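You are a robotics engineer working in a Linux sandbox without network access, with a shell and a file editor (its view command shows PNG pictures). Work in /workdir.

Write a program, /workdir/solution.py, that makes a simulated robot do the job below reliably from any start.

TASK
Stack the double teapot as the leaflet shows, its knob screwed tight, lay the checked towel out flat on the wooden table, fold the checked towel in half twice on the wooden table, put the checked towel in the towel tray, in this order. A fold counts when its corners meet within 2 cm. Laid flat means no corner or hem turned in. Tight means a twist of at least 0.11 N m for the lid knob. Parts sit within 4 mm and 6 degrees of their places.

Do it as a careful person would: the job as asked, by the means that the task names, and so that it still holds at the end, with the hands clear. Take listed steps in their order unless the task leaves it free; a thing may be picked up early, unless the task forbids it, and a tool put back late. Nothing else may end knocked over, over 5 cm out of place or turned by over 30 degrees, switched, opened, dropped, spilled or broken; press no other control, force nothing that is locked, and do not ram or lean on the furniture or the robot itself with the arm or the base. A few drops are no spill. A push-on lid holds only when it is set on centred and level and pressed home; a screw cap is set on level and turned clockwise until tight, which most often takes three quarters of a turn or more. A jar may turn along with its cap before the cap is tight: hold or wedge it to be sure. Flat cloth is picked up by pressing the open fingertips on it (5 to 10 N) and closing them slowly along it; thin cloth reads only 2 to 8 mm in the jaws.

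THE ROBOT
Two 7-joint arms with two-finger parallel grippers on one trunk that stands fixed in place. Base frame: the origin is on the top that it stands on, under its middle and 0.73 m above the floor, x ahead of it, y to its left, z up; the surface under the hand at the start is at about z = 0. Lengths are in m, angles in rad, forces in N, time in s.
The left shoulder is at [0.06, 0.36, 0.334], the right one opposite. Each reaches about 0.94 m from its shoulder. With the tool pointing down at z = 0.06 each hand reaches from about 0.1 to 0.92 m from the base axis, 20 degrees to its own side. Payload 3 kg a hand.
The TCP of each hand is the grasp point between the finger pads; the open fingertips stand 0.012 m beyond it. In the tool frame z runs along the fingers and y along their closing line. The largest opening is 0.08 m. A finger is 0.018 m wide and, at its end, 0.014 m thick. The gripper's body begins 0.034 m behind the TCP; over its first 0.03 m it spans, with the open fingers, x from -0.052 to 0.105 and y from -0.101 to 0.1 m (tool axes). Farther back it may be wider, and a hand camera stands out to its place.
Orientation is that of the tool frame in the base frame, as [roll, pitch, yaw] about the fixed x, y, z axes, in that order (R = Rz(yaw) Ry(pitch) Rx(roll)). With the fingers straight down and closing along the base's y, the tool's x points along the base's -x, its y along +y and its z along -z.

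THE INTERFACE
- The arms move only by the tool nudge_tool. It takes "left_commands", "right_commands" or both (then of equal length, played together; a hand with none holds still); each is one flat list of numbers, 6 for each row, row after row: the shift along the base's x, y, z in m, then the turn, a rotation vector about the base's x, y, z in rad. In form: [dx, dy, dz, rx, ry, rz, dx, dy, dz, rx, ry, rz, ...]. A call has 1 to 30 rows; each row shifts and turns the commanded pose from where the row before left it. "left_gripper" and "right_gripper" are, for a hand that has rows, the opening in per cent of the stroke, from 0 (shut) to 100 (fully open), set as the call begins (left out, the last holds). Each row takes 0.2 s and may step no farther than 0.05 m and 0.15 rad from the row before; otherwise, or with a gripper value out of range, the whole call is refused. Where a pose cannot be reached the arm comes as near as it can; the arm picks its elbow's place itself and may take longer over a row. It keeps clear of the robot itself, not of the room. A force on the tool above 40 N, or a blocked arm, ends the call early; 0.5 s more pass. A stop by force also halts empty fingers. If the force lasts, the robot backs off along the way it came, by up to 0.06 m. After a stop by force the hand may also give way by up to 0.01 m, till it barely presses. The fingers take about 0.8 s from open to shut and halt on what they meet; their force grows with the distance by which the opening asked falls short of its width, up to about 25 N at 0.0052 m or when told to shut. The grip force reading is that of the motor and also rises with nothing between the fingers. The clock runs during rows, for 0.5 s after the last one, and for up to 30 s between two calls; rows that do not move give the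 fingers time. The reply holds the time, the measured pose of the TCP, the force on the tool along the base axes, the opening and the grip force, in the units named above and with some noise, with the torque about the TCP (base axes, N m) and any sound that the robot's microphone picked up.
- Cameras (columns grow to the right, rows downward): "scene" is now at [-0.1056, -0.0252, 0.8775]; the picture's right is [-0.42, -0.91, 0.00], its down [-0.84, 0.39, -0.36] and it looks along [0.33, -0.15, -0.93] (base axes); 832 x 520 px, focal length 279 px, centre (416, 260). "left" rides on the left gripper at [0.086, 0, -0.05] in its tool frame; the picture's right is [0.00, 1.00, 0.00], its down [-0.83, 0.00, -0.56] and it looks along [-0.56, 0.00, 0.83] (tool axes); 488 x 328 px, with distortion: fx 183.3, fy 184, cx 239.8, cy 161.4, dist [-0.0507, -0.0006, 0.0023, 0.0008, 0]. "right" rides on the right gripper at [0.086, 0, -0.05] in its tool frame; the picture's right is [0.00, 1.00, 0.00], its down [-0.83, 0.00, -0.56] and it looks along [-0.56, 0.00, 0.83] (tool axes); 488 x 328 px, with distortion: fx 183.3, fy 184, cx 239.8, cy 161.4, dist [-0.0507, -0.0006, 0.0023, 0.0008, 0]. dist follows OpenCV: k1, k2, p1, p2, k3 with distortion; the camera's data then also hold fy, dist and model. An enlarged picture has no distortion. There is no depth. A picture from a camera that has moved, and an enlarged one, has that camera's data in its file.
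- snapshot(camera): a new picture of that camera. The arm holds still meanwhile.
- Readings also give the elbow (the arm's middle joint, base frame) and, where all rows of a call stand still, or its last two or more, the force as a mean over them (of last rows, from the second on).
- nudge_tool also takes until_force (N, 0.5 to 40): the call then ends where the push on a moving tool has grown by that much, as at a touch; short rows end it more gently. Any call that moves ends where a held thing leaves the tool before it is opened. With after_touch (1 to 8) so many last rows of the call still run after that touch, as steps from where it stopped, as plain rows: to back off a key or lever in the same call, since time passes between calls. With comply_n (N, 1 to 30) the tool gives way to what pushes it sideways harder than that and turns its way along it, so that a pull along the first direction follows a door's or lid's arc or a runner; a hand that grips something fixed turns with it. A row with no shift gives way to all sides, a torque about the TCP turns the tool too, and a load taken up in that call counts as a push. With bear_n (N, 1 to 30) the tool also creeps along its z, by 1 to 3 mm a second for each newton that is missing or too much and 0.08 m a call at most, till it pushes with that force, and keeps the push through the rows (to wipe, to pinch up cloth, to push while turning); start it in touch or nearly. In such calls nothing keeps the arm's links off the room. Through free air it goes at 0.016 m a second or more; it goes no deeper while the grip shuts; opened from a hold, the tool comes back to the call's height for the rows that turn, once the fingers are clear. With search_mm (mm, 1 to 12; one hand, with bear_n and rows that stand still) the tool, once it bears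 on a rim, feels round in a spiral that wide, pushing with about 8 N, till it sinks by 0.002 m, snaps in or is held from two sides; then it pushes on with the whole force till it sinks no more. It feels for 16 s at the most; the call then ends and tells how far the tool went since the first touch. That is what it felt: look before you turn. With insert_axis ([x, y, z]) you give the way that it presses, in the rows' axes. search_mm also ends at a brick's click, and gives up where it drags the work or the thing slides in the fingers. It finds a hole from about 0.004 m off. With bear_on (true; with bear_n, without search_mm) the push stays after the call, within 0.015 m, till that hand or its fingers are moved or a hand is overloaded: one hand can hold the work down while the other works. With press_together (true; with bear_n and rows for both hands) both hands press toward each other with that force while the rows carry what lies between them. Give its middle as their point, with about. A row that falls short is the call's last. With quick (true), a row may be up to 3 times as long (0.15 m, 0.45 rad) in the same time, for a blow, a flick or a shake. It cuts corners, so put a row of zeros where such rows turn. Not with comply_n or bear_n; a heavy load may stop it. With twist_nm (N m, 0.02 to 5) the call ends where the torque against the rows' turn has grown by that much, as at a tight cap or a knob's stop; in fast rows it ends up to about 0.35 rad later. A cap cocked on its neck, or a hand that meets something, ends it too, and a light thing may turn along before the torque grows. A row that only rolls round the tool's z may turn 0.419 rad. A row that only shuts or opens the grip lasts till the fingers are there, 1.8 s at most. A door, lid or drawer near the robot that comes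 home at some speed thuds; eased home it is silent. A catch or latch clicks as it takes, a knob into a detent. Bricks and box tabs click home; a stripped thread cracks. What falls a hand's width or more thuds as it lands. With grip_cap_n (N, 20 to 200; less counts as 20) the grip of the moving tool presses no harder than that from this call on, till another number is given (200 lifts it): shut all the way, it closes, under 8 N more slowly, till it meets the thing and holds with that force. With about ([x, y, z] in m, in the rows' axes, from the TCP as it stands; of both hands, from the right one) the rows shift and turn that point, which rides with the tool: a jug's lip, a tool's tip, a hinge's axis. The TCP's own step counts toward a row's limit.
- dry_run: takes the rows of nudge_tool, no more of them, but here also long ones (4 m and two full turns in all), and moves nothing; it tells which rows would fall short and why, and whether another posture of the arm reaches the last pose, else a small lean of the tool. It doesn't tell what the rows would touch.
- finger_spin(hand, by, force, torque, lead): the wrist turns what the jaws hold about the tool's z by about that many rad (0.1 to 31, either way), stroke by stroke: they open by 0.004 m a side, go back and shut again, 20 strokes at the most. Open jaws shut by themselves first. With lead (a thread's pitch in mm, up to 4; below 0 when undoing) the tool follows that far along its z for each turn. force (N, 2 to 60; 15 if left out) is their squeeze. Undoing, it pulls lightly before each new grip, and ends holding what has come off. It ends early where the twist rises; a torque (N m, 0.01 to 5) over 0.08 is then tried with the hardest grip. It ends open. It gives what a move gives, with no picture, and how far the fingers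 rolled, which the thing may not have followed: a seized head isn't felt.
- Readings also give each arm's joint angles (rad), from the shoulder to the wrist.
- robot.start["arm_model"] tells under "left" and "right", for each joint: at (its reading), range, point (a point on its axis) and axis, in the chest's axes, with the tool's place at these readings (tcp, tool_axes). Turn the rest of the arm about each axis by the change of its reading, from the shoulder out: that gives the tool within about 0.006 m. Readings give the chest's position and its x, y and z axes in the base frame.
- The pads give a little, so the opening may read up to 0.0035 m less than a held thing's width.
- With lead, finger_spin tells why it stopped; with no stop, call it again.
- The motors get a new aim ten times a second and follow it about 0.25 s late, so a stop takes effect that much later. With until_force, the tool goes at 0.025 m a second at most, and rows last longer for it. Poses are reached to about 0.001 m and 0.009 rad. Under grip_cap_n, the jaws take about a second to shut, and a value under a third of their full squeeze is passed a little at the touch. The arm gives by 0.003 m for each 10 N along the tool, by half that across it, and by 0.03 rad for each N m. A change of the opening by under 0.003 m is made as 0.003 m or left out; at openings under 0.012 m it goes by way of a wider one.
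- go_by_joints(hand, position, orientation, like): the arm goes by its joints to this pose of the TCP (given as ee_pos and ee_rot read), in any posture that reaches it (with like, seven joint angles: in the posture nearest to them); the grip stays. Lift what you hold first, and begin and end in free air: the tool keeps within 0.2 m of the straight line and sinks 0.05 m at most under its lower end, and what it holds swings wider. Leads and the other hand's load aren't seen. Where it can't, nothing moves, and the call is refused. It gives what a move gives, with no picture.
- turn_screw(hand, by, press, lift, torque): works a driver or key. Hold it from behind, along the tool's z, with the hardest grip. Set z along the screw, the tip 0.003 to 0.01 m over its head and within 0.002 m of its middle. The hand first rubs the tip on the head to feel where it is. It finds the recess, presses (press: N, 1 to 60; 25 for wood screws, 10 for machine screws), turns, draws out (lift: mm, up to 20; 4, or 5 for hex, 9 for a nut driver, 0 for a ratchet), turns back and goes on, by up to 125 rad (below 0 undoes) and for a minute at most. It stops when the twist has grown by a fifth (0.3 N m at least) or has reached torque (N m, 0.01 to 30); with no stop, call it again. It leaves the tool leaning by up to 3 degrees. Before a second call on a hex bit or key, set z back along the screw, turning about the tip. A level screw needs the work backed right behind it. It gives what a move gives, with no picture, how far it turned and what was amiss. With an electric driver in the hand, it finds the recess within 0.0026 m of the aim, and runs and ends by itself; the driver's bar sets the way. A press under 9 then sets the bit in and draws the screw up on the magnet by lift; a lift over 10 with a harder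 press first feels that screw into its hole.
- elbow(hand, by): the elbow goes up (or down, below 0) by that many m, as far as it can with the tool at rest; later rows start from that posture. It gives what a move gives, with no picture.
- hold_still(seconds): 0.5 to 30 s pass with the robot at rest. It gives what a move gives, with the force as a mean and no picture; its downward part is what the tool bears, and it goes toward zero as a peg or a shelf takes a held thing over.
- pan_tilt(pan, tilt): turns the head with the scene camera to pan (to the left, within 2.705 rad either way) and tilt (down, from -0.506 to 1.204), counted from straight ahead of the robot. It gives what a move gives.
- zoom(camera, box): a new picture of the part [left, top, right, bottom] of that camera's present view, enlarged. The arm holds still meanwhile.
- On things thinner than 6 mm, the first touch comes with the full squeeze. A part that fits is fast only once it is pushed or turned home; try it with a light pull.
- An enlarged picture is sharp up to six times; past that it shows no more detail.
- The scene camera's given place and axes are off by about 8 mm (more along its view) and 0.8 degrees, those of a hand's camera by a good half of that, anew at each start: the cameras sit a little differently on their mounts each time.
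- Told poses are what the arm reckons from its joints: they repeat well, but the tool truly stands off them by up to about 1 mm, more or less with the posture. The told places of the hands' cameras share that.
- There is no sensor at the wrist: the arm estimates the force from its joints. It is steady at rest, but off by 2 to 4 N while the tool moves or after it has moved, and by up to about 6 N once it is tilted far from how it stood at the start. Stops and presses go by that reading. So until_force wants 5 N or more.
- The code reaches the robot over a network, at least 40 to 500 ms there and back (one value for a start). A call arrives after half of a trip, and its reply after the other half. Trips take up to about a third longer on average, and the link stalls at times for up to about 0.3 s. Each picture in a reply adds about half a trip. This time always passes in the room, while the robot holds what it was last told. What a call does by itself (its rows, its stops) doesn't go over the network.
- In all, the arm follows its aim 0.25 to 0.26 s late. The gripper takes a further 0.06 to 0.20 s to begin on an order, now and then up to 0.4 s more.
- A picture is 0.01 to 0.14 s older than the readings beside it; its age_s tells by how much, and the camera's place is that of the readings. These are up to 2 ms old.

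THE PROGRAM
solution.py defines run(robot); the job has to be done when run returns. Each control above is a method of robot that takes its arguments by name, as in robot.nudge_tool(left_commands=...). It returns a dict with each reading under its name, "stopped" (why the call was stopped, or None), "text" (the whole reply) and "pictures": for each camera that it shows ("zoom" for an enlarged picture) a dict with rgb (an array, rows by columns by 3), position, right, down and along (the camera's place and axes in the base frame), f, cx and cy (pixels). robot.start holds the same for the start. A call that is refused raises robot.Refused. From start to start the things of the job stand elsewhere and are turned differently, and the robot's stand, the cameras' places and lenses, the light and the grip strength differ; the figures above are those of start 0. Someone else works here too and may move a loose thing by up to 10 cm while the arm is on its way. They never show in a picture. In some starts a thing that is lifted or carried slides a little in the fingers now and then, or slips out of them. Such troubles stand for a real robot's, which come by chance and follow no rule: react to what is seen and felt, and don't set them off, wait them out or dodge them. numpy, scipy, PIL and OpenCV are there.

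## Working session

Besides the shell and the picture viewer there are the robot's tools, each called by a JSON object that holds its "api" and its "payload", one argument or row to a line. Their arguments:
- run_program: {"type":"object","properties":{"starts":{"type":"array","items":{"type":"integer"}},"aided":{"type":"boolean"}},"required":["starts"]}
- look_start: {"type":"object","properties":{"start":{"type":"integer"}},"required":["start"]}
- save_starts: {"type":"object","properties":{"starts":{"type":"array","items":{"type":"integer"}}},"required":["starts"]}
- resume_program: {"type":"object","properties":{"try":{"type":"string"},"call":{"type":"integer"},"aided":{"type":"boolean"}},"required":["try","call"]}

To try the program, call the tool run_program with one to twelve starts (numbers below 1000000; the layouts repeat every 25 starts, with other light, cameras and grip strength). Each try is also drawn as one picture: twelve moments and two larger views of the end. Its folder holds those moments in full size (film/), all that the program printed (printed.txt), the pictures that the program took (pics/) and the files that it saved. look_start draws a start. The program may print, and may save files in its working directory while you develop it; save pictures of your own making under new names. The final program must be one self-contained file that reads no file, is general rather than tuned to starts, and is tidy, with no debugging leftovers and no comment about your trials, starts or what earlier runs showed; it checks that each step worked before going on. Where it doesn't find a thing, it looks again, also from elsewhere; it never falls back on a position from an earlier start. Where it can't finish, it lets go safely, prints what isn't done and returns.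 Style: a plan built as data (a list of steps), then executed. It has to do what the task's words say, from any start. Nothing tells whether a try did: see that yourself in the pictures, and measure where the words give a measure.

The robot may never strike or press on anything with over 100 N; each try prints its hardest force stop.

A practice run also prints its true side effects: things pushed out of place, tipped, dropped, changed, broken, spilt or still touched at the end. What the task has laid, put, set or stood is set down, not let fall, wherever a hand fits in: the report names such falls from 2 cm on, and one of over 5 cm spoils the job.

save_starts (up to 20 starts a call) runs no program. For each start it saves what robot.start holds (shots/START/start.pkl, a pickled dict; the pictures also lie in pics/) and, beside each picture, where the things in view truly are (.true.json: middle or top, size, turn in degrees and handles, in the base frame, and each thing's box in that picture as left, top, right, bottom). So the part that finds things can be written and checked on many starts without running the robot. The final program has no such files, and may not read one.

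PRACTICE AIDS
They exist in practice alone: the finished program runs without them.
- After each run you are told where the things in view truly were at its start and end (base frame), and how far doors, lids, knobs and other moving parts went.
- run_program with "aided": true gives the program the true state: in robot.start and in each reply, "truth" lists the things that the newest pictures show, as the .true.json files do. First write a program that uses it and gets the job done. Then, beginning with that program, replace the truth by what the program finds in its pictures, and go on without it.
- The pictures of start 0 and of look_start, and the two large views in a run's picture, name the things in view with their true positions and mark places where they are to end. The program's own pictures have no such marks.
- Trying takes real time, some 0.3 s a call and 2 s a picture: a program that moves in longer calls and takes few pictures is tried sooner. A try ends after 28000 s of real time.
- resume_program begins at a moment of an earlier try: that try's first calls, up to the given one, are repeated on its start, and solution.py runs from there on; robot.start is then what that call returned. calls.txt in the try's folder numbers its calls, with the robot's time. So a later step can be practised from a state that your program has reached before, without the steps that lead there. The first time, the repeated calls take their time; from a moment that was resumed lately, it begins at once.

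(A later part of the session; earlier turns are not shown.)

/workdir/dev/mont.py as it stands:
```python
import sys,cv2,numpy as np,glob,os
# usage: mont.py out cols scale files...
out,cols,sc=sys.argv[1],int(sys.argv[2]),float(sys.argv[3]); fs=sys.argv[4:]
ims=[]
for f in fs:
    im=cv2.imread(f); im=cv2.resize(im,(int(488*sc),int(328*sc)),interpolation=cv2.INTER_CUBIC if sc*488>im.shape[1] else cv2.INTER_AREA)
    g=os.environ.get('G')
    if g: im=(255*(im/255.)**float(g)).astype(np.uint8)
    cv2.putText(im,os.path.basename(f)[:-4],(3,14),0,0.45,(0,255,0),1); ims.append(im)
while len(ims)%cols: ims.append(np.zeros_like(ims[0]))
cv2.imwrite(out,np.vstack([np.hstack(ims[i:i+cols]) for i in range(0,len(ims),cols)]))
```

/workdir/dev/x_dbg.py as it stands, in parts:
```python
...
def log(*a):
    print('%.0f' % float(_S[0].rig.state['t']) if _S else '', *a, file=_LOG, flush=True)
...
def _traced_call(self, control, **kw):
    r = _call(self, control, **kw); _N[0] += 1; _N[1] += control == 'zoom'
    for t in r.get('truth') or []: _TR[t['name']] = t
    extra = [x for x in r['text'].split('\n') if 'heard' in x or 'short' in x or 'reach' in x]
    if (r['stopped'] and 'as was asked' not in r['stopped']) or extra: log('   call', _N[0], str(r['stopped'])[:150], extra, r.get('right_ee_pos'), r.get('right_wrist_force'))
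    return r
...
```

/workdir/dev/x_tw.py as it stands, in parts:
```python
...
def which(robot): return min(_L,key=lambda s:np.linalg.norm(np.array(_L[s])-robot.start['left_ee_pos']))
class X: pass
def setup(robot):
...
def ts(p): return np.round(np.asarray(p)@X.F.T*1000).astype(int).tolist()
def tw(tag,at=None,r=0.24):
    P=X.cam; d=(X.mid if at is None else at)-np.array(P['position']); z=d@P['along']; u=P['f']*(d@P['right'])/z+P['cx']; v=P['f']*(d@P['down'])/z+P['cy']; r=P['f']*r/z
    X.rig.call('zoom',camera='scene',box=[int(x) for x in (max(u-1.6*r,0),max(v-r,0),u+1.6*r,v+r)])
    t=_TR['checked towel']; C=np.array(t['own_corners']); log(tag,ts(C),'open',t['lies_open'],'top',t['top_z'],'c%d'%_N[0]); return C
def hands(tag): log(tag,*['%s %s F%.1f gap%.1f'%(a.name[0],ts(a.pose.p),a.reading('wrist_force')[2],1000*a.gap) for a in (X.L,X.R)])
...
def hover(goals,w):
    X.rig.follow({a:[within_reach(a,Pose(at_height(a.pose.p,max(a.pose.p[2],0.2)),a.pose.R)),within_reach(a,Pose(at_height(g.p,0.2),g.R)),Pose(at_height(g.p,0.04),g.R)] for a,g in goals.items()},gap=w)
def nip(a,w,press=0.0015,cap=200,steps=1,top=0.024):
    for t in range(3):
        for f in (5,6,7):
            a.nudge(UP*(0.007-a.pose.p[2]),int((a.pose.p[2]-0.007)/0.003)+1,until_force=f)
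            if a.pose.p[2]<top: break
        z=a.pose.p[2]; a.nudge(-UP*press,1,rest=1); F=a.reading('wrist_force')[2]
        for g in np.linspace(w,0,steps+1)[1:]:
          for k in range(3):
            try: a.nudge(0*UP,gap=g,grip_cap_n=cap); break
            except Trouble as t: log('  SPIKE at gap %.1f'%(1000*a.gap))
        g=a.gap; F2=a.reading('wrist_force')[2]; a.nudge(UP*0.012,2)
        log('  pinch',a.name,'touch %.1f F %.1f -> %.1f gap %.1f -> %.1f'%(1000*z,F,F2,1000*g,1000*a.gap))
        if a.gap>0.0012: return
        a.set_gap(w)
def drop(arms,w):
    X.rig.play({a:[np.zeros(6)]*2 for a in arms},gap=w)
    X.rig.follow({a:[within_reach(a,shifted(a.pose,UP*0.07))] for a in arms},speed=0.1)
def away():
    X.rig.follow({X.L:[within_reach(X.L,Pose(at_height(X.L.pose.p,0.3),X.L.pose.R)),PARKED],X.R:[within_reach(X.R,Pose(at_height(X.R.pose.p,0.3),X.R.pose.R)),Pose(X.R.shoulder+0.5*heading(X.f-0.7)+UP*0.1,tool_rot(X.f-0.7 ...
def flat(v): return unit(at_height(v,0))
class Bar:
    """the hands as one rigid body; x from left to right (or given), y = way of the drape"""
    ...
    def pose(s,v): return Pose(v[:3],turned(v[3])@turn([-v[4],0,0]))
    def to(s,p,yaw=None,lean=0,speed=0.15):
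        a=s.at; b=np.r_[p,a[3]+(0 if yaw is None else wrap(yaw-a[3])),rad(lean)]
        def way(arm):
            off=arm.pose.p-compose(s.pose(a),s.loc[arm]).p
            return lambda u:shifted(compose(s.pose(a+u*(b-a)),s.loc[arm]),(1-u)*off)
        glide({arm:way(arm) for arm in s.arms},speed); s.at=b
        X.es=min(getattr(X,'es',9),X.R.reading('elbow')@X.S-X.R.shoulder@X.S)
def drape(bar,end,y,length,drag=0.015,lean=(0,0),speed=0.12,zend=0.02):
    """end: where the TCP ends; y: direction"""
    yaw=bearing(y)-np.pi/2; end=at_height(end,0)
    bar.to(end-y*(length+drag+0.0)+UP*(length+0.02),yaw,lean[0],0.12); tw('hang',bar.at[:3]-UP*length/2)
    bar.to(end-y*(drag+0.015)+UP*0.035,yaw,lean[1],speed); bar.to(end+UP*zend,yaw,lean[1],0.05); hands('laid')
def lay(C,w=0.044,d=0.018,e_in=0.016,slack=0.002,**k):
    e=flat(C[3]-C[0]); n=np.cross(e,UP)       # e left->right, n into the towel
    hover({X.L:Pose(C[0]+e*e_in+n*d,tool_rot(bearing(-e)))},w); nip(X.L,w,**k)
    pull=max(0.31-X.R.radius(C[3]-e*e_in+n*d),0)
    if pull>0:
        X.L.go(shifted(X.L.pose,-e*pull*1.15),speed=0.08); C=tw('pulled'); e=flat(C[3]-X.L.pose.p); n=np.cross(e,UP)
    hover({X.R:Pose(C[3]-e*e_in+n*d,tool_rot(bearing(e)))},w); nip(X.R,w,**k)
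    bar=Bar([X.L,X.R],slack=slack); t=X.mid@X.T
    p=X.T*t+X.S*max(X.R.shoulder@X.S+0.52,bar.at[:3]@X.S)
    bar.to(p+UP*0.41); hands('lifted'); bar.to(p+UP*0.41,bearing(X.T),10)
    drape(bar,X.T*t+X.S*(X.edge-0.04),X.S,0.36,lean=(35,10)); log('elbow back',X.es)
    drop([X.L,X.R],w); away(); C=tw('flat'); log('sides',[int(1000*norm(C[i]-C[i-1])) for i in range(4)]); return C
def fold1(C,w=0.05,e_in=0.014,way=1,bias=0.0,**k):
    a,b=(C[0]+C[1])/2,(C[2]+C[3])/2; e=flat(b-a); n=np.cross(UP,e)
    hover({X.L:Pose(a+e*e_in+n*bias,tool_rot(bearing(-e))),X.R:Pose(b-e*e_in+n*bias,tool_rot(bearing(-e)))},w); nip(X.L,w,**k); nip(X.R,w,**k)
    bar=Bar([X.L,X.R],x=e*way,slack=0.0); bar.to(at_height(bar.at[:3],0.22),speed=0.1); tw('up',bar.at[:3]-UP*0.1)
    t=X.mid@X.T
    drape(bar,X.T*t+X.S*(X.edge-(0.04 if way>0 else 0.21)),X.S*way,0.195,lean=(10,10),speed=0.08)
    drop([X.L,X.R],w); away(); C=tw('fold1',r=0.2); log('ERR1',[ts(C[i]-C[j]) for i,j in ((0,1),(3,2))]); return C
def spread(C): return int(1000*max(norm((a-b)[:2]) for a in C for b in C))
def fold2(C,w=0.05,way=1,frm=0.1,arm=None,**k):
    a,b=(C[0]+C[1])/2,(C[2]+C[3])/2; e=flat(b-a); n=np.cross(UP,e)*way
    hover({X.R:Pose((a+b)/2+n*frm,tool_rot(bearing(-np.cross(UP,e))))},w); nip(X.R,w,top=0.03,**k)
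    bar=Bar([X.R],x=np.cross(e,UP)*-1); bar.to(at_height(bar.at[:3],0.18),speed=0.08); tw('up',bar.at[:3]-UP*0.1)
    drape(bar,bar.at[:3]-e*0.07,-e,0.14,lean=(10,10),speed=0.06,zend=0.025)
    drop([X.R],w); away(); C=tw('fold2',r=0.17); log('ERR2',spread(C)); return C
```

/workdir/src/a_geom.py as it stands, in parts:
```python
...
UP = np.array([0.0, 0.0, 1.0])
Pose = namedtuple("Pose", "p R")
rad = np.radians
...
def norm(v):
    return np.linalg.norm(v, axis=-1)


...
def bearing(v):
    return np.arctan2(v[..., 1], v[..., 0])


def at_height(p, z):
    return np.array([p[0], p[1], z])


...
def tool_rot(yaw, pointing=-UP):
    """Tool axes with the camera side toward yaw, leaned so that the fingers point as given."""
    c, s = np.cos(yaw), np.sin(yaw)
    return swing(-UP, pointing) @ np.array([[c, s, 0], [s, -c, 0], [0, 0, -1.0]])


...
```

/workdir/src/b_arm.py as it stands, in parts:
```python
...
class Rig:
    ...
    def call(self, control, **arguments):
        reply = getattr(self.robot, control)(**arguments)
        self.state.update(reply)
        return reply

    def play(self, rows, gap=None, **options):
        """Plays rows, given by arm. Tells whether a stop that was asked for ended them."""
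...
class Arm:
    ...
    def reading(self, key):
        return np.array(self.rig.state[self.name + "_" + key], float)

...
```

```bash
cd /workdir && ./lg 032
```

```text
-- 032_start1
0 start [[506, 294, 1], [233, 256, 1], [402, 134, 13], [556, 10, 2]] open 0.6 top 0.034 c2
17   pinch left touch 14.2 F 6.4 -> 6.8 gap 5.6 -> 2.1
25    call 10 stopped in row 2 (right hand): the force on the tool passed its limit at 40 N (the readings are from after the stop); the commanded pose is now the me [] [0.3957, -0.3629, 0.0145] [-2.4,
-- 032_start12
0 start [[407, 303, 1], [132, 292, 1], [287, 154, 13], [428, 15, 2]] open 0.59 top 0.033 c2
17   pinch left touch 14.3 F 3.7 -> 2.6 gap 5.5 -> 2.2
18 pulled [[384, 356, 9], [132, 293, 1], [291, 158, 11], [497, 86, 2]] open 0.68 top 0.033 c9
30   pinch right touch 28.6 F 1.9 -> 2.0 gap 0.0 -> 0.0
39   pinch right touch 24.2 F 0.2 -> 0.1 gap 0.0 -> 0.0
45   pinch right touch 22.4 F 1.1 -> 0.9 gap 0.0 -> 0.0
50 lifted l [282, 429, 410] F-0.9 gap2.2 r [368, 188, 410] F-0.8 gap44.0
56 hang [[176, -15, 367], [188, -99, 34], [271, 93, 1], [184, -24, 118]] open 0.17 top 0.377 c33
63 laid l [199, 365, 20] F-1.8 gap2.2 r [456, 366, 24] F7.4 gap43.5
63 elbow back -0.09595439020701452
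72 flat [[174, 376, 13], [209, 3, 13], [234, 161, 1], [202, 101, 6]] open 0.3 top 0.033 c39
72 sides [276, 375, 160, 67]
80    call 41 stopped in row 12 (right hand): the force on the tool passed its limit at 40 N (the readings are from after the stop); the commanded pose is now the m ['left hand out of reach, approache
-- 032_start24
0 start [[348, 526, 1], [74, 495, 1], [240, 370, 13], [388, 240, 2]] open 0.6 top 0.034 c2
8    call 3 None ['left hand out of reach, approached as far as the arm can: row 28 (row 28: the arm is stretched; short by 0.042 m and 0.0 rad)'] [0.4221, -0.5271, 0.354] [0.0, 0.2, -0.5]
12    call 4 None ['left hand out of reach, approached as far as the arm can: row 16 (row 16: the arm is stretched; short by 0.004 m and 0.0 rad)'] [0.4222, -0.527, 0.354] [-0.1, 0.2, -0.5]
15    call 5 None ['left hand out of reach, approached as far as the arm can: row 9 (row 9: the arm is stretched; short by 0.004 m and 0.0 rad)'] [0.4222, -0.527, 0.3541] [-0.1, 0.2, -0.5]
17    call 6 stopped in row 9 (left hand): the force on the tool changed by as much as was asked; the commanded pose now lies on the row's line, as far along as th ['left hand out of reach, approached
28   pinch left touch 13.9 F 4.4 -> 5.7 gap 2.8 -> 2.8
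30    call 12 None ['left hand out of reach, approached as far as the arm can: row 2 (row 2: the arm is stretched; short by 0.015 m and 0.0 rad)'] [0.4222, -0.527, 0.354] [-0.1, 0.2, -0.5]
30 pulled [[336, 532, 1], [74, 495, 1], [240, 370, 13], [401, 247, 2]] open 0.6 top 0.034 c13
33    call 14 None ['right hand out of reach, approached as far as the arm can: row 6 (row 6: the arm would meet the other arm; short by 0.015 m and 0.017 rad)'] [0.3761, -0.4117, 0.2263] [0.6, 0.3, 1
34    call 15 None ['right hand out of reach, approached as far as the arm can: row 2 (row 2: the arm would meet the other arm; short by 0.003 m and 0.0 rad)'] [0.3761, -0.412, 0.2255] [0.8, 0.4, 1.1]
35    call 16 None ['right hand out of reach, approached as far as the arm can: row 1 (row 1: the arm would meet the other arm; short by 0.003 m and 0.0 rad)'] [0.3761, -0.4121, 0.2256] [0.8, 0.4, 1.2
36    call 17 None ['right hand out of reach, approached as far as the arm can: row 1 (row 1: the arm would meet the other arm; short by 0.003 m and 0.0 rad)'] [0.3761, -0.4121, 0.2256] [0.8, 0.4, 1.2
37    call 18 None ['right hand out of reach, approached as far as the arm can: row 1 (row 1: the arm would meet the other arm; short by 0.003 m and 0.0 rad)'] [0.3761, -0.4121, 0.2256] [0.8, 0.4, 1.1
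38    call 19 None ['right hand out of reach, approached as far as the arm can: row 1 (row 1: the arm would meet the other arm; short by 0.003 m and 0.0 rad)'] [0.3761, -0.4121, 0.2256] [0.8, 0.5, 1.2
39    call 20 None ['right hand out of reach, approached as far as the arm can: row 1 (row 1: the arm would meet the other arm; short by 0.003 m and 0.0 rad)'] [0.3761, -0.4121, 0.2256] [0.8, 0.5, 1.1
40    call 21 None ['right hand out of reach, approached as far as the arm can: row 1 (row 1: the arm would meet the other arm; short by 0.003 m and 0.0 rad)'] [0.3761, -0.4121, 0.2256] [0.8, 0.4, 1.1
41    call 22 None ['right hand out of reach, approached as far as the arm can: row 1 (row 1: the arm would meet the other arm; short by 0.003 m and 0.0 rad)'] [0.3761, -0.4121, 0.2256] [0.8, 0.5, 1.2
42    call 23 None ['right hand out of reach, approached as far as the arm can: row 1 (row 1: the arm would meet the other arm; short by 0.003 m and 0.0 rad)'] [0.3761, -0.4121, 0.2256] [0.8, 0.5, 1.1
48   pinch right touch 225.6 F 1.2 -> 1.2 gap 0.0 -> 0.0
51    call 30 None ['right hand out of reach, approached as far as the arm can: row 5 (row 5: the arm would meet the other arm; short by 0.003 m and 0.0 rad)'] [0.3757, -0.4121, 0.2258] [0.4, -0.1, 3.
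52    call 31 None ['right hand out of reach, approached as far as the arm can: row 1 (row 1: the arm would meet the other arm; short by 0.003 m and 0.0 rad)'] [0.3758, -0.4121, 0.2259] [0.4, -0.1, 3.
53    call 32 None ['right hand out of reach, approached as far as the arm can: row 1 (row 1: the arm would meet the other arm; short by 0.003 m and 0.0 rad)'] [0.3758, -0.4121, 0.2259] [0.5, -0.1, 3.
54    call 33 None ['right hand out of reach, approached as far as the arm can: row 1 (row 1: the arm would meet the other arm; short by 0.003 m and 0.0 rad)'] [0.3758, -0.4121, 0.2259] [0.5, -0.1, 3.
55    call 34 None ['right hand out of reach, approached as far as the arm can: row 1 (row 1: the arm would meet the other arm; short by 0.003 m and 0.0 rad)'] [0.3758, -0.4121, 0.2259] [0.5, -0.2, 3.
56    call 35 None ['right hand out of reach, approached as far as the arm can: row 1 (row 1: the arm would meet the other arm; short by 0.003 m and 0.0 rad)'] [0.3758, -0.4121, 0.2259] [0.5, -0.2, 3.
57    call 36 None ['right hand out of reach, approached as far as the arm can: row 1 (row 1: the arm would meet the other arm; short by 0.003 m and 0.0 rad)'] [0.3758, -0.4121, 0.2259] [0.5, -0.2, 3.
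58    call 37 None ['right hand out of reach, approached as far as the arm can: row 1 (row 1: the arm would meet the other arm; short by 0.003 m and 0.0 rad)'] [0.3758, -0.4121, 0.2259] [0.5, -0.1, 2.
59    call 38 None ['right hand out of reach, approached as far as the arm can: row 1 (row 1: the arm would meet the other arm; short by 0.003 m and 0.0 rad)'] [0.3758, -0.4121, 0.2259] [0.5, -0.1, 2.
66   pinch right touch 225.9 F 3.0 -> 3.0 gap 0.0 -> 0.0
69    call 45 None ['right hand out of reach, approached as far as the arm can: row 5 (row 5: the arm would meet the other arm; short by 0.003 m and 0.0 rad)'] [0.3764, -0.412, 0.2261] [0.4, 0.0, 0.2]
70    call 46 None ['right hand out of reach, approached as far as the arm can: row 1 (row 1: the arm would meet the other arm; short by 0.003 m and 0.0 rad)'] [0.3765, -0.412, 0.2262] [0.4, 0.0, 0.2]
71    call 47 None ['right hand out of reach, approached as far as the arm can: row 1 (row 1: the arm would meet the other arm; short by 0.003 m and 0.0 rad)'] [0.3765, -0.412, 0.2261] [0.4, 0.0, 0.2]
72    call 48 None ['right hand out of reach, approached as far as the arm can: row 1 (row 1: the arm would meet the other arm; short by 0.003 m and 0.0 rad)'] [0.3764, -0.412, 0.2261] [0.3, -0.1, 0.2
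73    call 49 None ['right hand out of reach, approached as far as the arm can: row 1 (row 1: the arm would meet the other arm; short by 0.003 m and 0.0 rad)'] [0.3765, -0.412, 0.2261] [0.4, -0.1, 0.2
74    call 50 None ['right hand out of reach, approached as far as the arm can: row 1 (row 1: the arm would meet the other arm; short by 0.003 m and 0.0 rad)'] [0.3765, -0.412, 0.2261] [0.4, -0.1, 0.2
75    call 51 None ['right hand out of reach, approached as far as the arm can: row 1 (row 1: the arm would meet the other arm; short by 0.003 m and 0.0 rad)'] [0.3765, -0.412, 0.2261] [0.4, 0.0, 0.2]
76    call 52 None ['right hand out of reach, approached as far as the arm can: row 1 (row 1: the arm would meet the other arm; short by 0.003 m and 0.0 rad)'] [0.3764, -0.412, 0.2261] [0.4, 0.0, 0.2]
77    call 53 None ['right hand out of reach, approached as far as the arm can: row 1 (row 1: the arm would meet the other arm; short by 0.003 m and 0.0 rad)'] [0.3765, -0.412, 0.2261] [0.4, 0.0, 0.2]
83   pinch right touch 226.1 F 0.3 -> 0.3 gap 0.0 -> 0.0
89    call 60 None ['right hand out of reach, approached as far as the arm can: row 9 (row 9: the arm would meet the other arm; short by 0.012 m and 0.0 rad)'] [0.4496, -0.3464, 0.3274] [2.0, -0.2, -0
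89 lifted l [238, 581, 243] F0.2 gap2.8 r [346, 450, 327] F-0.3 gap44.1
92    call 61 None ['left hand out of reach, approached as far as the arm can: row 6 (row 6: the arm would meet the other arm; short by 0.019 m and 0.087 rad)'] [0.55, -0.3263, 0.3924] [-0.1, -1.9, 0.
97 hang [[135, 196, 335], [110, 221, 56], [257, 136, 1], [152, 176, 135]] open 0.13 top 0.383 c63
104 laid l [155, 565, 20] F0.7 gap3.2 r [314, 565, 19] F0.6 gap44.1
104 elbow back -0.1311
114 flat [[120, 555, 1], [115, 359, 1], [207, 173, 2], [117, 350, 4]] open 0.41 top 0.04 c69
114 sides [205, 196, 207, 198]
136   pinch left touch 15.4 F 3.8 -> 5.5 gap 2.1 -> 2.1
141    call 80 stopped in row 2 (right hand): the force on the tool passed its limit at 40 N (the readings are from after the stop); the commanded pose is now the me [] [0.2768, -0.1591, 0.0149] [-0.3
-- 032_start9
0 start [[401, 361, 1], [129, 319, 1], [299, 200, 13], [454, 76, 2]] open 0.59 top 0.034 c2
15   pinch left touch 14.8 F 2.9 -> 3.3 gap 2.5 -> 2.2
28   pinch right touch 14.6 F 7.1 -> 5.7 gap 2.5 -> 2.5
32 lifted l [279, 434, 410] F-1.3 gap2.2 r [326, 182, 409] F0.8 gap2.5
39 hang [[158, -18, 370], [176, -50, 28], [461, -38, 27], [444, -17, 352]] open 0.1 top 0.383 c17
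46 laid l [175, 365, 20] F-0.5 gap2.2 r [432, 365, 20] F1.0 gap2.5
46 elbow back -0.1096015510839149
55 flat [[153, 357, 8], [183, 6, 1], [474, 19, 1], [443, 350, 1]] open 0.9 top 0.022 c23
55 sides [290, 352, 291, 332]
69   pinch left touch 14.7 F 8.1 -> 2.2 gap 2.5 -> 2.5
78   pinch right touch 14.1 F 7.4 -> 5.9 gap 2.5 -> 2.5
80 up [[150, 182, 15], [185, 175, 44], [472, 180, 61], [442, 176, 1]] open 0.09 top 0.223 c34
82 hang [[140, 157, 9], [174, 153, 39], [463, 151, 56], [432, 153, 1]] open 0.1 top 0.217 c36
88 laid l [172, 365, 20] F-0.5 gap2.5 r [434, 365, 20] F1.4 gap2.5
95 fold1 [[139, 171, 7], [174, 198, 2], [465, 216, 1], [432, 156, 7]] open 0.56 top 0.016 c42
95 ERR1 [[-35, -27, 5], [-33, -60, 6]]
110   pinch right touch 14.8 F 5.3 -> 7.5 gap 3.1 -> 3.1
112 up [[276, 205, 6], [281, 214, 66], [348, 226, 33], [316, 206, 23]] open 0.1 top 0.195 c49
115 hang [[333, 211, 1], [359, 222, 44], [429, 222, 14], [397, 207, 2]] open 0.11 top 0.174 c51
121 laid l [71, 580, 380] F-0.5 gap50.4 r [232, 284, 25] F3.4 gap3.1
129 fold2 [[330, 170, 1], [311, 201, 12], [373, 219, 16], [366, 184, 20]] open 0.28 top 0.037 c57
129 ERR2 66
```

```bash
cd /workdir && G=0.7 python dev/mont.py pics/m0.png 4 0.8 runs/032_start9/pics/*zoom.png runs/032_start12/pics/*zoom.png; cat runs/032_start12/calls.txt | sed -n 8,20p | cut -c1-250
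```

```text
8 18.4 s nudge_tool
9 18.5 s zoom
10 22.8 s nudge_tool
11 24.4 s nudge_tool
12 25.5 s nudge_tool
13 26.6 s nudge_tool
14 27.6 s nudge_tool
15 29.0 s nudge_tool
16 30.0 s nudge_tool
17 31.4 s nudge_tool
18 33.3 s nudge_tool
19 34.3 s nudge_tool
20 35.4 s nudge_tool
```

View /workdir/pics/m0.png

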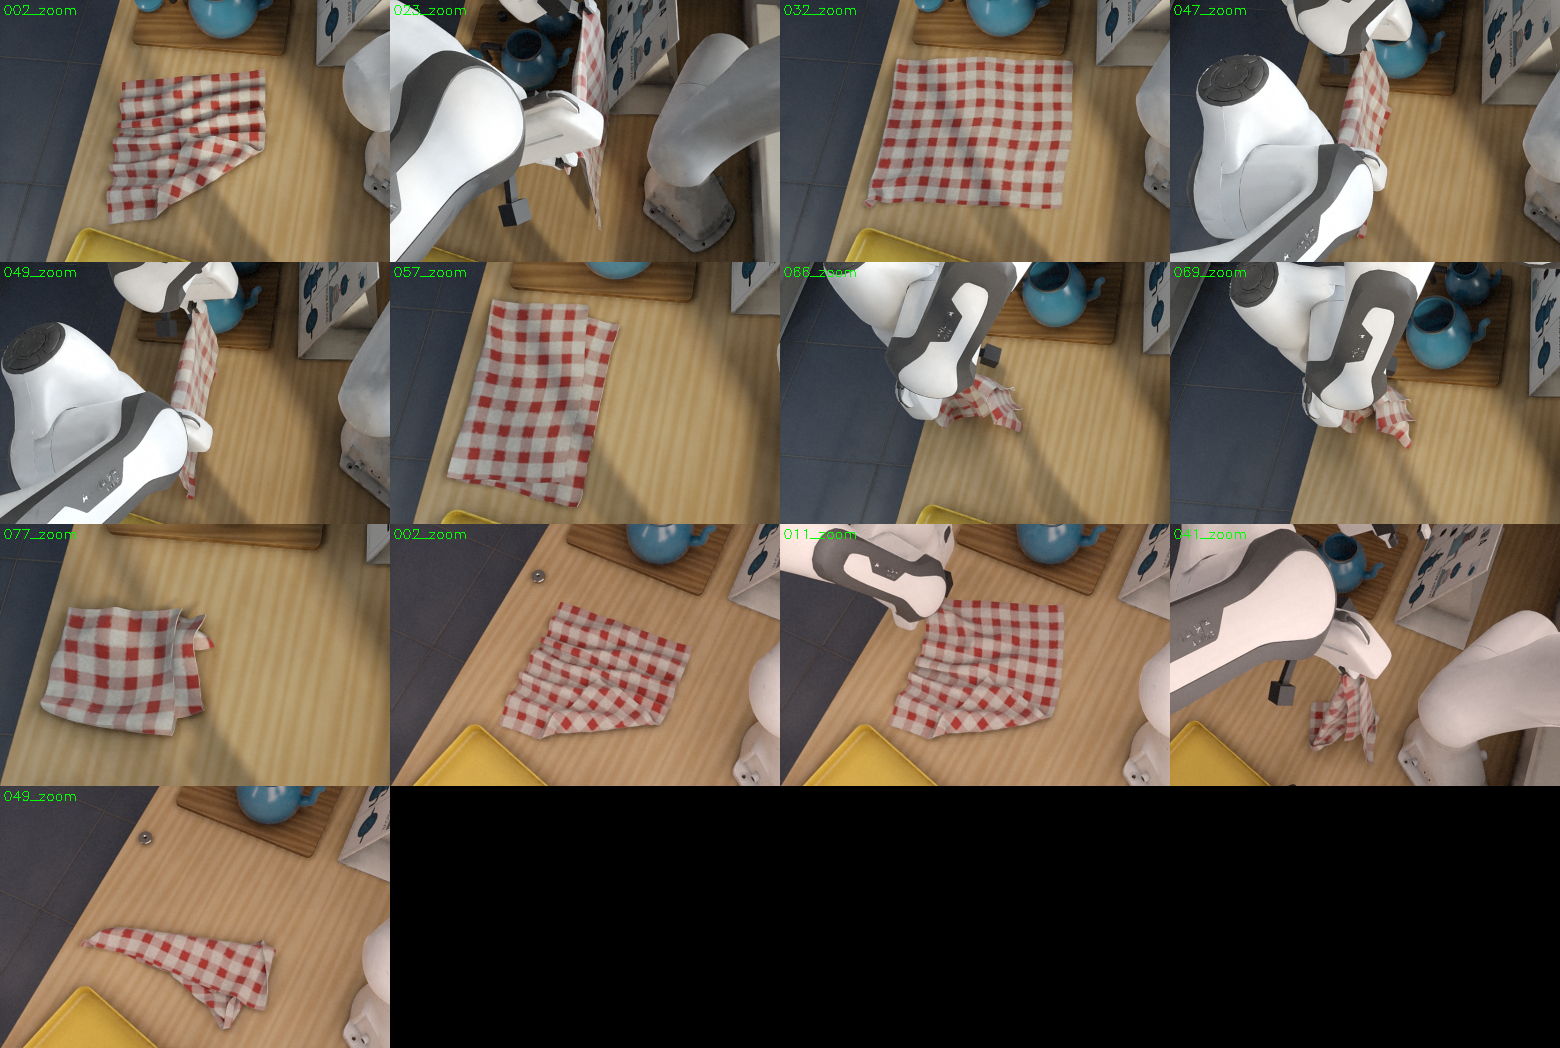

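```bash
cd /workdir
python - <<'E'
s=open('dev/x_tw.py').read()
a,b=s.index('def nip('),s.index('def drop(')
s=s[:a]+'''def safely(f,*a,**k):
    for _ in range(3):
        try: return f(*a,**k)
        except Trouble as t: log('  SPIKE',str(t)[8:40])
def nip(arms,w,press=0.001,cap=200,top=0.02):
    zs=[]
    for a in arms:
        for f in (5,6,7):
            safely(a.nudge,UP*(0.007-a.pose.p[2]),int((a.pose.p[2]-0.007)/0.003)+1,until_force=f)
            if a.pose.p[2]<top: break
        zs.append(a.pose.p[2])
    safely(X.rig.play,{a:[np.r_[-UP*press,0,0,0]] for a in arms}); F=[a.reading('wrist_force')[2] for a in arms]
    safely(X.rig.play,{a:[np.zeros(6)] for a in arms},gap=0,grip_cap_n=cap); g=[a.gap for a in arms]
    X.rig.play({a:[np.r_[UP*0.006,0,0,0]]*2 for a in arms})
    log('  pinch',*['%s z%.1f F%.1f gap %.1f>%.1f'%(a.name[0],1000*z,f,1000*q,1000*a.gap) for a,z,f,q in zip(arms,zs,F,g)])
    if min(a.gap for a in arms)<0.0012: raise SystemExit('missed')
def hz(a): X.rig.call('zoom',camera=a.name,box=[120,140,360,301])
'''+s[b:]
a,b=s.index('def drape('),s.index('def spread(')
s=s[:a]+'''def drape(bar,end,y,length,drag=0.015,lean=(0,0),speed=0.12,zend=0.02):
    yaw=bearing(y)-np.pi/2; end=at_height(end,0)
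    bar.to(end-y*(length+drag+0.0)+UP*(length+0.02),yaw,lean[0],0.12); tw('hang',bar.at[:3]-UP*length/2)
    bar.to(end-y*(drag+0.02)+UP*(zend+0.015),yaw,lean[1],speed); bar.to(end+UP*zend,yaw,lean[1],0.05)
def lay(C,w=0.044,L=0.04,e_in=0.016,slack=0.002,ang=0,zend=0.035,lean=0,**k):
    e=flat(C[3]-C[0]); n=np.cross(e,UP); G={}
    for a,c,sg in ((X.L,C[0],1),(X.R,C[3],-1)):
        u=np.cos(rad(ang))*n+np.sin(rad(ang))*sg*e
        G[a]=Pose(c+u*(L-w/2)+(0 if ang else sg*e*e_in),tool_rot(bearing(-sg*e)+sg*rad(ang)))
    hover(G,w); nip([X.L,X.R],w,**k)
    bar=Bar([X.L,X.R],slack=slack); t=min(X.mid@X.T,X.t1-0.21)
    p=X.T*t+X.S*max(X.R.shoulder@X.S+0.52,bar.at[:3]@X.S)
    bar.to(p+UP*0.41); bar.to(p+UP*0.41,bearing(X.T),10); hands('lifted')
    drape(bar,X.T*t+X.S*(X.edge-0.04),X.S,0.37,lean=(35,lean),zend=zend); hands('laid'); hz(X.R); log('   held',ts(np.array(_TR['checked towel']['own_corners'])))
    X.rig.play({a:[np.r_[X.S*0.01,0,0,0]]*2+[np.zeros(6)] for a in (X.L,X.R)},gap=0.07); hz(X.R)
    drop([X.L,X.R],0.07); away(); C=tw('flat'); log('sides',[int(1000*norm(C[i]-C[i-1])) for i in range(4)]); return C
def fold1(C,w=0.05,e_in=0.014,way=1,bias=0.0,**k):
    a,b=(C[0]+C[1])/2,(C[2]+C[3])/2; e=flat(b-a); n=np.cross(UP,e)
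    hover({X.L:Pose(a+e*e_in+n*bias,tool_rot(bearing(-e))),X.R:Pose(b-e*e_in+n*bias,tool_rot(bearing(-e)))},w); nip([X.L,X.R],w,**k)
    bar=Bar([X.L,X.R],x=e*way,slack=0.0); t=min(X.mid@X.T,X.t1-0.22); bar.to(X.T*t+X.S*(bar.at[:3]@X.S)+UP*0.22,speed=0.1)
    drape(bar,X.T*t+X.S*(X.edge-(0.04 if way>0 else 0.21)),X.S*way,0.195,lean=(10,10),speed=0.08)
    drop([X.L,X.R],w); away(); C=tw('fold1',r=0.2); log('ERR1',[ts(C[i]-C[j]) for i,j in ((0,1),(3,2))]); return C
'''+s[b:]
s=s.replace("nip(X.R,w,top=0.03,**k)","nip([X.R],w,top=0.022,**k)").replace("; tw('up',bar.at[:3]-UP*0.1)","")
open('dev/x_tw.py','w').write(s)
s=open('dev/x_dbg.py').read()
s=s.replace("log('   call', _N[0], str(r['stopped'])[:150], extra, r.get('right_ee_pos'), r.get('right_wrist_force'))","log('   call', _N[0], str(r['stopped'])[8:80], [x[:10] + x[-90:] for x in extra], r.get('right_ee_pos'))")
open('dev/x_dbg.py','w').write(s)
E
cat > dev/x_e.py <<'E'
def run(robot):
  try:
    setup(robot); s=which(robot); C=tw('start')
    V={1:dict(w=0.05,L=0.033),3:dict(w=0.04,L=0.025),7:dict(w=0.05,L=0.04,zend=0.045,lean=-10),17:dict(w=0.056,L=0.05,ang=45),21:dict(w=0.04,L=0.018),4:dict(w=0.05,L=0.038,ang=45)}[s]
    C=lay(C,**V)
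    C=fold1(C,w={1:0.05,3:0.06,7:0.05,17:0.07,21:0.05,4:0.044}[s])
    C=fold2(C,w=0.06)
  except (Trouble,SystemExit) as t: log('END',t)
E
./mk dev/x_dbg.py dev/x_tw.py dev/x_e.py
```

```text
(no output)
```

{"api": "run_program", "payload": {
  "starts": [1,3,4,7,17,21],
  "aided": true
}}

```text
start 1: the program ran to its end; ended at 106 s after 50 calls; force stops 0; side effects: none; picture: runs/033_start1/film.png
truly, at the start (base frame, m): enamel kettle middle [0.594, -0.351, 0.06], turned 45.0 degrees; enamel teapot middle [0.713, -0.506, 0.05], turned -25.0 degrees; tea strainer middle [0.798, -0.398, 0.038], turned -105.0 degrees; teapot lid middle [0.673, -0.174, 0.03], turned -22.0 degrees; knob collar middle [0.882, -0.442, 0.004], turned 75.0 degrees; lid knob middle [0.779, -0.221, 0.01], turned 25.0 degrees; checked towel middle [0.381, -0.181, 0.01], its own corners [[0.566, -0.15, 0.001], [0.346, 0.016, 0.001], [0.379, -0.189, 0.013], [0.4, -0.386, 0.002]], 60% lying open; wooden table top [0.301, -0.286, 0.0], turned 135.0 degrees; towel tray top [0.246, 0.097, 0.004], turned 139.0 degrees; teapot leaflet middle [0.485, -0.632, 0.133], turned 126.0 degrees; drying board middle [0.658, -0.375, 0.005], turned 135.0 degrees
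truly, at the end (base frame, m): enamel kettle middle [0.594, -0.351, 0.06], turned 45.0 degrees; enamel teapot middle [0.713, -0.506, 0.05], turned -25.0 degrees; tea strainer middle [0.798, -0.398, 0.038], turned -105.0 degrees; teapot lid middle [0.673, -0.174, 0.03], turned -22.0 degrees; knob collar middle [0.882, -0.442, 0.004], turned 75.0 degrees; lid knob middle [0.779, -0.221, 0.01], turned 25.0 degrees; checked towel middle [0.455, -0.063, 0.015], its own corners [[0.347, 0.005, 0.007], [0.433, -0.147, 0.001], [0.399, -0.139, 0.001], [0.503, -0.181, 0.005]], 27% lying open; wooden table top [0.301, -0.286, 0.0], turned 135.0 degrees; towel tray top [0.246, 0.097, 0.004], turned 139.0 degrees; drying board middle [0.658, -0.375, 0.005], turned 135.0 degrees

start 3: the program ran to its end; ended at 17 s after 8 calls; force stops 0; side effects: none; picture: runs/033_start3/film.png
truly, at the start (base frame, m): enamel kettle middle [0.605, -0.349, 0.06], turned 44.0 degrees; enamel teapot middle [0.751, -0.553, 0.04], turned -140.0 degrees; tea strainer middle [0.862, -0.429, 0.028], turned 155.0 degrees; teapot lid middle [0.804, -0.262, 0.026], turned -2.0 degrees; knob collar middle [0.852, -0.325, 0.011], turned -171.0 degrees; lid knob middle [0.54, -0.245, 0.01], turned -37.0 degrees; checked towel middle [0.377, -0.12, 0.01], its own corners [[0.563, -0.093, 0.001], [0.346, 0.078, 0.001], [0.375, -0.127, 0.012], [0.392, -0.325, 0.002]], 60% lying open; wooden table top [0.301, -0.286, 0.0], turned 135.0 degrees; towel tray top [0.204, 0.082, 0.004], turned 136.0 degrees; teapot leaflet middle [0.462, -0.656, 0.133], turned 127.0 degrees
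truly, at the end (base frame, m): enamel kettle middle [0.605, -0.349, 0.06], turned 44.0 degrees; enamel teapot middle [0.751, -0.553, 0.04], turned -140.0 degrees; tea strainer middle [0.862, -0.429, 0.028], turned 155.0 degrees; teapot lid middle [0.804, -0.262, 0.026], turned -2.0 degrees; knob collar middle [0.852, -0.325, 0.011], turned -171.0 degrees; lid knob middle [0.54, -0.245, 0.01], turned -37.0 degrees; checked towel middle [0.379, -0.122, 0.009], its own corners [[0.574, -0.1, 0.001], [0.346, 0.078, 0.001], [0.374, -0.127, 0.012], [0.398, -0.327, 0.005]], 62% lying open; wooden table top [0.301, -0.286, 0.0], turned 135.0 degrees; towel tray top [0.204, 0.082, 0.004], turned 136.0 degrees; drying board middle [0.669, -0.374, 0.005], turned 134.0 degrees; teapot leaflet middle [0.462, -0.656, 0.133], turned 127.0 degrees; towel tray middle [0.204, 0.082, 0.015], turned 136.0 degrees

start 4: the program ran to its end; ended at 56 s after 29 calls; force stops 0; side effects: check towel is still touched; picture: runs/033_start4/film.png
truly, at the start (base frame, m): enamel kettle middle [0.577, -0.32, 0.06], turned 46.0 degrees; enamel teapot middle [0.664, -0.449, 0.05], turned 46.0 degrees; tea strainer middle [0.853, -0.41, 0.026], turned 29.0 degrees; teapot lid middle [0.734, -0.272, 0.03], turned 136.0 degrees; knob collar middle [0.445, -0.237, 0.004], turned 134.0 degrees; lid knob middle [0.782, -0.232, 0.01], turned -175.0 degrees; checked towel middle [0.381, -0.027, 0.01], its own corners [[0.568, -0.008, 0.001], [0.358, 0.173, 0.001], [0.378, -0.034, 0.013], [0.386, -0.232, 0.002]], 60% lying open; wooden table top [0.265, -0.251, 0.0], turned 135.0 degrees; towel tray top [0.193, 0.149, 0.004], turned 146.0 degrees; teapot leaflet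 middle [0.469, -0.655, 0.133], turned 119.0 degrees; drying board middle [0.641, -0.342, 0.005], turned 136.0 degrees
truly, at the end (base frame, m): enamel kettle middle [0.577, -0.32, 0.06], turned 46.0 degrees; enamel teapot middle [0.664, -0.449, 0.05], turned 46.0 degrees; tea strainer middle [0.853, -0.41, 0.026], turned 29.0 degrees; teapot lid middle [0.734, -0.272, 0.03], turned 136.0 degrees; knob collar middle [0.445, -0.238, 0.004], turned 130.0 degrees; lid knob middle [0.782, -0.232, 0.01], turned -175.0 degrees; checked towel middle [0.387, -0.103, 0.002], its own corners [[0.408, 0.135, 0.004], [0.157, -0.114, 0.001], [0.343, -0.339, 0.001], [0.612, -0.06, 0.001]], 96% lying open; wooden table top [0.265, -0.251, 0.0], turned 135.0 degrees; towel tray top [0.193, 0.149, 0.004], turned 146.0 degrees; towel tray middle [0.193, 0.149, 0.015], turned 146.0 degrees; drying board middle [0.641, -0.342, 0.005], turned 136.0 degrees

start 7: the program ran to its end; ended at 111 s after 50 calls; force stops 0; side effects: none; picture: runs/033_start7/film.png
truly, at the start (base frame, m): enamel kettle middle [0.559, -0.315, 0.06], turned 45.0 degrees; enamel teapot middle [0.687, -0.496, 0.048], turned -45.0 degrees; tea strainer middle [0.789, -0.452, 0.028], turned -60.0 degrees; teapot lid middle [0.733, -0.237, 0.03], turned 41.0 degrees; knob collar middle [0.534, -0.108, 0.004], turned -45.0 degrees; lid knob middle [0.559, -0.172, 0.01], turned 62.0 degrees; checked towel middle [0.38, -0.057, 0.01], its own corners [[0.567, -0.04, 0.001], [0.365, 0.138, 0.014], [0.378, -0.066, 0.013], [0.383, -0.262, 0.002]], 60% lying open; wooden table top [0.265, -0.251, 0.0], turned 135.0 degrees; towel tray top [0.191, 0.112, 0.004], turned 135.0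 degrees; teapot leaflet middle [0.475, -0.657, 0.133], turned 127.0 degrees; drying board middle [0.622, -0.339, 0.005], turned 135.0 degrees
truly, at the end (base frame, m): enamel kettle middle [0.559, -0.315, 0.06], turned 45.0 degrees; enamel teapot middle [0.687, -0.496, 0.048], turned -45.0 degrees; tea strainer middle [0.789, -0.452, 0.028], turned -60.0 degrees; teapot lid middle [0.733, -0.237, 0.03], turned 41.0 degrees; knob collar middle [0.534, -0.108, 0.004], turned -45.0 degrees; lid knob middle [0.559, -0.172, 0.01], turned 62.0 degrees; checked towel middle [0.412, -0.009, 0.012], its own corners [[0.407, -0.131, 0.001], [0.384, -0.092, 0.001], [0.415, -0.13, 0.001], [0.428, -0.094, 0.007]], 25% lying open; wooden table top [0.265, -0.251, 0.0], turned 135.0 degrees; towel tray top [0.191, 0.112, 0.004], turned 135.0 degrees; drying board middle [0.622, -0.339, 0.005], turned 135.0 degrees

start 17: the program ran to its end; ended at 113 s after 50 calls; force stops 0; side effects: none; picture: runs/033_start17/film.png
truly, at the start (base frame, m): enamel kettle middle [0.559, -0.315, 0.06], turned 45.0 degrees; enamel teapot middle [0.643, -0.446, 0.05], turned 45.0 degrees; tea strainer middle [0.81, -0.436, 0.028], turned 46.0 degrees; teapot lid middle [0.711, -0.206, 0.03], turned -113.0 degrees; knob collar middle [0.843, -0.371, 0.004], turned -67.0 degrees; lid knob middle [0.615, -0.077, 0.01], turned 43.0 degrees; checked towel middle [0.365, -0.117, 0.01], its own corners [[0.553, -0.107, 0.001], [0.354, 0.083, 0.001], [0.363, -0.124, 0.013], [0.361, -0.322, 0.002]], 59% lying open; wooden table top [0.265, -0.251, 0.0], turned 135.0 degrees; towel tray top [0.168, 0.143, 0.004], turned 126.0 degrees; teapot leaflet middle [0.456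, -0.652, 0.133], turned 125.0 degrees; drying board middle [0.622, -0.339, 0.005], turned 135.0 degrees
truly, at the end (base frame, m): enamel kettle middle [0.559, -0.315, 0.06], turned 45.0 degrees; enamel teapot middle [0.643, -0.446, 0.05], turned 45.0 degrees; tea strainer middle [0.81, -0.436, 0.028], turned 46.0 degrees; teapot lid middle [0.711, -0.206, 0.03], turned -113.0 degrees; knob collar middle [0.843, -0.371, 0.004], turned -67.0 degrees; lid knob middle [0.615, -0.077, 0.01], turned 43.0 degrees; checked towel middle [0.422, -0.023, 0.017], its own corners [[0.315, 0.059, 0.012], [0.395, -0.044, 0.003], [0.397, -0.113, 0.003], [0.441, -0.161, 0.018]], 29% lying open; wooden table top [0.265, -0.251, 0.0], turned 135.0 degrees; towel tray top [0.168, 0.143, 0.004], turned 126.0 degrees; drying board middle [0.622, -0.339, 0.005], turned 135.0 degrees

start 21: the program ran to its end; ended at 15 s after 8 calls; force stops 0; side effects: check towel is still touched; picture: runs/033_start21/film.png
truly, at the start (base frame, m): enamel kettle middle [0.558, -0.316, 0.06], turned 45.0 degrees; enamel teapot middle [0.764, -0.47, 0.04], turned 134.0 degrees; tea strainer middle [0.76, -0.289, 0.038], turned -24.0 degrees; teapot lid middle [0.846, -0.388, 0.02], turned 162.0 degrees; knob collar middle [0.508, -0.179, 0.004], turned 68.0 degrees; lid knob middle [0.67, -0.122, 0.01], turned -30.0 degrees; checked towel middle [0.385, -0.05, 0.01], its own corners [[0.572, -0.041, 0.001], [0.375, 0.15, 0.001], [0.383, -0.058, 0.013], [0.38, -0.255, 0.002]], 59% lying open; wooden table top [0.265, -0.251, 0.0], turned 135.0 degrees; towel tray top [0.165, 0.153, 0.004], turned 145.0 degrees; drying board middle [0.622, -0.339, 0.005], turned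 135.0 degrees; teapot leaflet middle [0.444, -0.641, 0.133], turned 148.0 degrees
truly, at the end (base frame, m): enamel kettle middle [0.558, -0.316, 0.06], turned 45.0 degrees; enamel teapot middle [0.764, -0.47, 0.04], turned 134.0 degrees; tea strainer middle [0.76, -0.289, 0.038], turned -24.0 degrees; teapot lid middle [0.846, -0.388, 0.02], turned 162.0 degrees; knob collar middle [0.508, -0.179, 0.004], turned 68.0 degrees; lid knob middle [0.67, -0.122, 0.01], turned -30.0 degrees; checked towel middle [0.387, -0.056, 0.009], its own corners [[0.587, -0.059, 0.001], [0.375, 0.149, 0.001], [0.382, -0.062, 0.014], [0.381, -0.256, 0.017]], 64% lying open; wooden table top [0.265, -0.251, 0.0], turned 135.0 degrees; towel tray top [0.165, 0.153, 0.004], turned 145.0 degrees; drying board middle [0.622, -0.339, 0.005], turned 135.0 degrees; teapot leaflet middle [0.444, -0.641, 0.133], turned 148.0 degrees; towel tray middle [0.165, 0.153, 0.015], turned 145.0 degrees
```

```bash
cd /workdir && ./lg 033 | grep -v start\ 
```

```text
-- 033_start1
15   pinch l z13.9 F2.9 gap 2.4>2.4 r z14.7 F5.9 gap 2.4>2.4
22 lifted l [248, 308, 410] F1.5 gap2.4 r [504, 307, 410] F0.8 gap2.4
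25 hang [[231, -26, 379], [247, -65, 21], [530, -52, 20], [514, -26, 378]] open 0.13 top 0.394 c12
32 laid l [248, 366, 34] F1.8 gap2.4 r [503, 365, 35] F2.6 gap2.4
32    held [[232, 366, 22], [248, 2, 1], [539, 6, 1], [513, 366, 19]]
43 flat [[228, 398, 1], [247, 8, 1], [538, 9, 1], [517, 394, 6]] open 0.99 top 0.012 c21
43 sides [288, 390, 290, 385]
61   pinch l z14.6 F3.6 gap 2.8>2.8 r z15.0 F4.1 gap 2.4>2.4
65 hang [[216, 148, 18], [230, 149, 22], [520, 139, 22], [508, 151, 28]] open 0.07 top 0.218 c30
78 fold1 [[215, 180, 4], [228, 182, 5], [520, 181, 7], [508, 187, 1]] open 0.52 top 0.018 c36
78 ERR1 [[-13, -3, -1], [-12, 6, -6]]
88   pinch r z15.4 F4.0 gap 9.8>9.5
93 hang [[269, 247, 7], [433, 218, 16], [401, 213, 15], [490, 210, 5]] open 0.24 top 0.168 c44
106 fold2 [[242, 249, 7], [410, 202, 1], [380, 184, 1], [484, 228, 5]] open 0.27 top 0.055 c50
106 ERR2 242
-- 033_start17
19   pinch l z13.8 F2.3 gap 2.4>2.4 r z13.9 F3.3 gap 2.9>2.9
26 lifted l [199, 309, 410] F-0.9 gap2.4 r [452, 308, 410] F-0.2 gap2.9
30 hang [[196, -30, 381], [214, -63, 21], [499, -68, 39], [443, -21, 374]] open 0.18 top 0.398 c12
36 laid l [200, 365, 35] F1.2 gap2.4 r [452, 365, 35] F0.0 gap2.9
36    held [[197, 363, 22], [177, 28, 1], [466, 11, 1], [443, 373, 22]]
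47 flat [[184, 406, 1], [177, 28, 1], [466, 11, 1], [461, 399, 1]] open 0.99 top 0.015 c21
47 sides [277, 378, 288, 388]
64   pinch l z14.2 F3.1 gap 3.1>3.1 r z14.5 F2.0 gap 11.0>10.6
69 hang [[167, 163, 25], [179, 149, 38], [471, 151, 38], [447, 157, 24]] open 0.09 top 0.223 c30
82 fold1 [[164, 194, 11], [175, 203, 4], [467, 192, 9], [443, 186, 16]] open 0.51 top 0.017 c36
82 ERR1 [[-11, -9, 7], [-23, -6, 7]]
94   pinch r z14.9 F5.0 gap 10.8>10.8
99 hang [[203, 258, 12], [331, 250, 29], [414, 229, 2], [425, 190, 19]] open 0.25 top 0.165 c44
113 fold2 [[181, 264, 12], [310, 248, 3], [361, 201, 3], [426, 198, 18]] open 0.29 top 0.072 c50
113 ERR2 253
-- 033_start21
15   pinch l z13.5 F2.2 gap 0.0>0.0 r z14.1 F1.4 gap 1.4>1.0
15 END missed
-- 033_start3
17   pinch l z14.1 F1.7 gap 0.0>0.0 r z13.9 F2.4 gap 0.0>0.0
17 END missed
-- 033_start4
14   pinch l z14.1 F3.0 gap 2.3>2.3 r z14.1 F4.1 gap 2.3>2.3
21 lifted l [210, 311, 410] F0.2 gap2.3 r [476, 308, 409] F-1.6 gap2.3
24 hang [[219, -13, 383], [218, -56, 29], [504, -59, 38], [475, -23, 370]] open 0.14 top 0.396 c12
31 laid l [210, 365, 35] F-0.1 gap2.3 r [475, 365, 35] F0.9 gap2.3
31    held [[219, 375, 33], [203, 8, 1], [492, 3, 1], [474, 375, 17]]
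40 flat [[205, 404, 4], [204, 10, 1], [492, 3, 1], [485, 387, 1]] open 1.0 top 0.01 c21
40 sides [280, 394, 288, 384]
56   pinch l z14.2 F2.5 gap 2.6>2.6 r z20.3 F1.9 gap 0.0>0.0
56 END missed
-- 033_start7
16   pinch l z14.2 F2.8 gap 2.3>2.3 r z13.5 F2.8 gap 2.3>2.3
23 lifted l [199, 309, 409] F0.5 gap2.3 r [453, 308, 411] F-0.1 gap2.3
27 hang [[185, -27, 380], [198, -61, 20], [482, -54, 19], [470, -27, 379]] open 0.13 top 0.392 c12
34 laid l [199, 365, 45] F1.3 gap2.3 r [453, 365, 45] F-0.5 gap2.3
34    held [[185, 367, 34], [199, 8, 1], [490, 11, 1], [467, 368, 34]]
45 flat [[180, 401, 1], [199, 11, 1], [490, 13, 1], [472, 403, 1]] open 1.0 top 0.011 c21
45 sides [292, 390, 291, 390]
63   pinch l z14.3 F3.9 gap 2.9>2.6 r z13.2 F3.8 gap 2.6>2.6
68 hang [[163, 153, 19], [177, 143, 23], [467, 146, 21], [457, 154, 24]] open 0.07 top 0.218 c30
80 fold1 [[165, 181, 3], [177, 182, 4], [471, 182, 1], [460, 191, 1]] open 0.52 top 0.018 c36
80 ERR1 [[-12, -1, -1], [-11, 8, 0]]
92   pinch r z13.7 F4.5 gap 4.7>3.1
97 hang [[385, 194, 1], [388, 206, 30], [429, 258, 4], [390, 235, 4]] open 0.13 top 0.172 c44
110 fold2 [[380, 195, 1], [337, 206, 1], [385, 202, 1], [369, 236, 7]] open 0.25 top 0.039 c50
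110 ERR2 49
```

```bash
cd /workdir
G=0.7 python dev/mont.py pics/m0.png 5 0.65 $(for s in 1 7 17; do ls runs/033_start$s/pics/*zoom.png | tail -n +3 | sed -n '1,3p;5p;7p'; done) $(ls runs/033_start4/pics/*zoom.png | tail -3)
```

```text
(no output)
```

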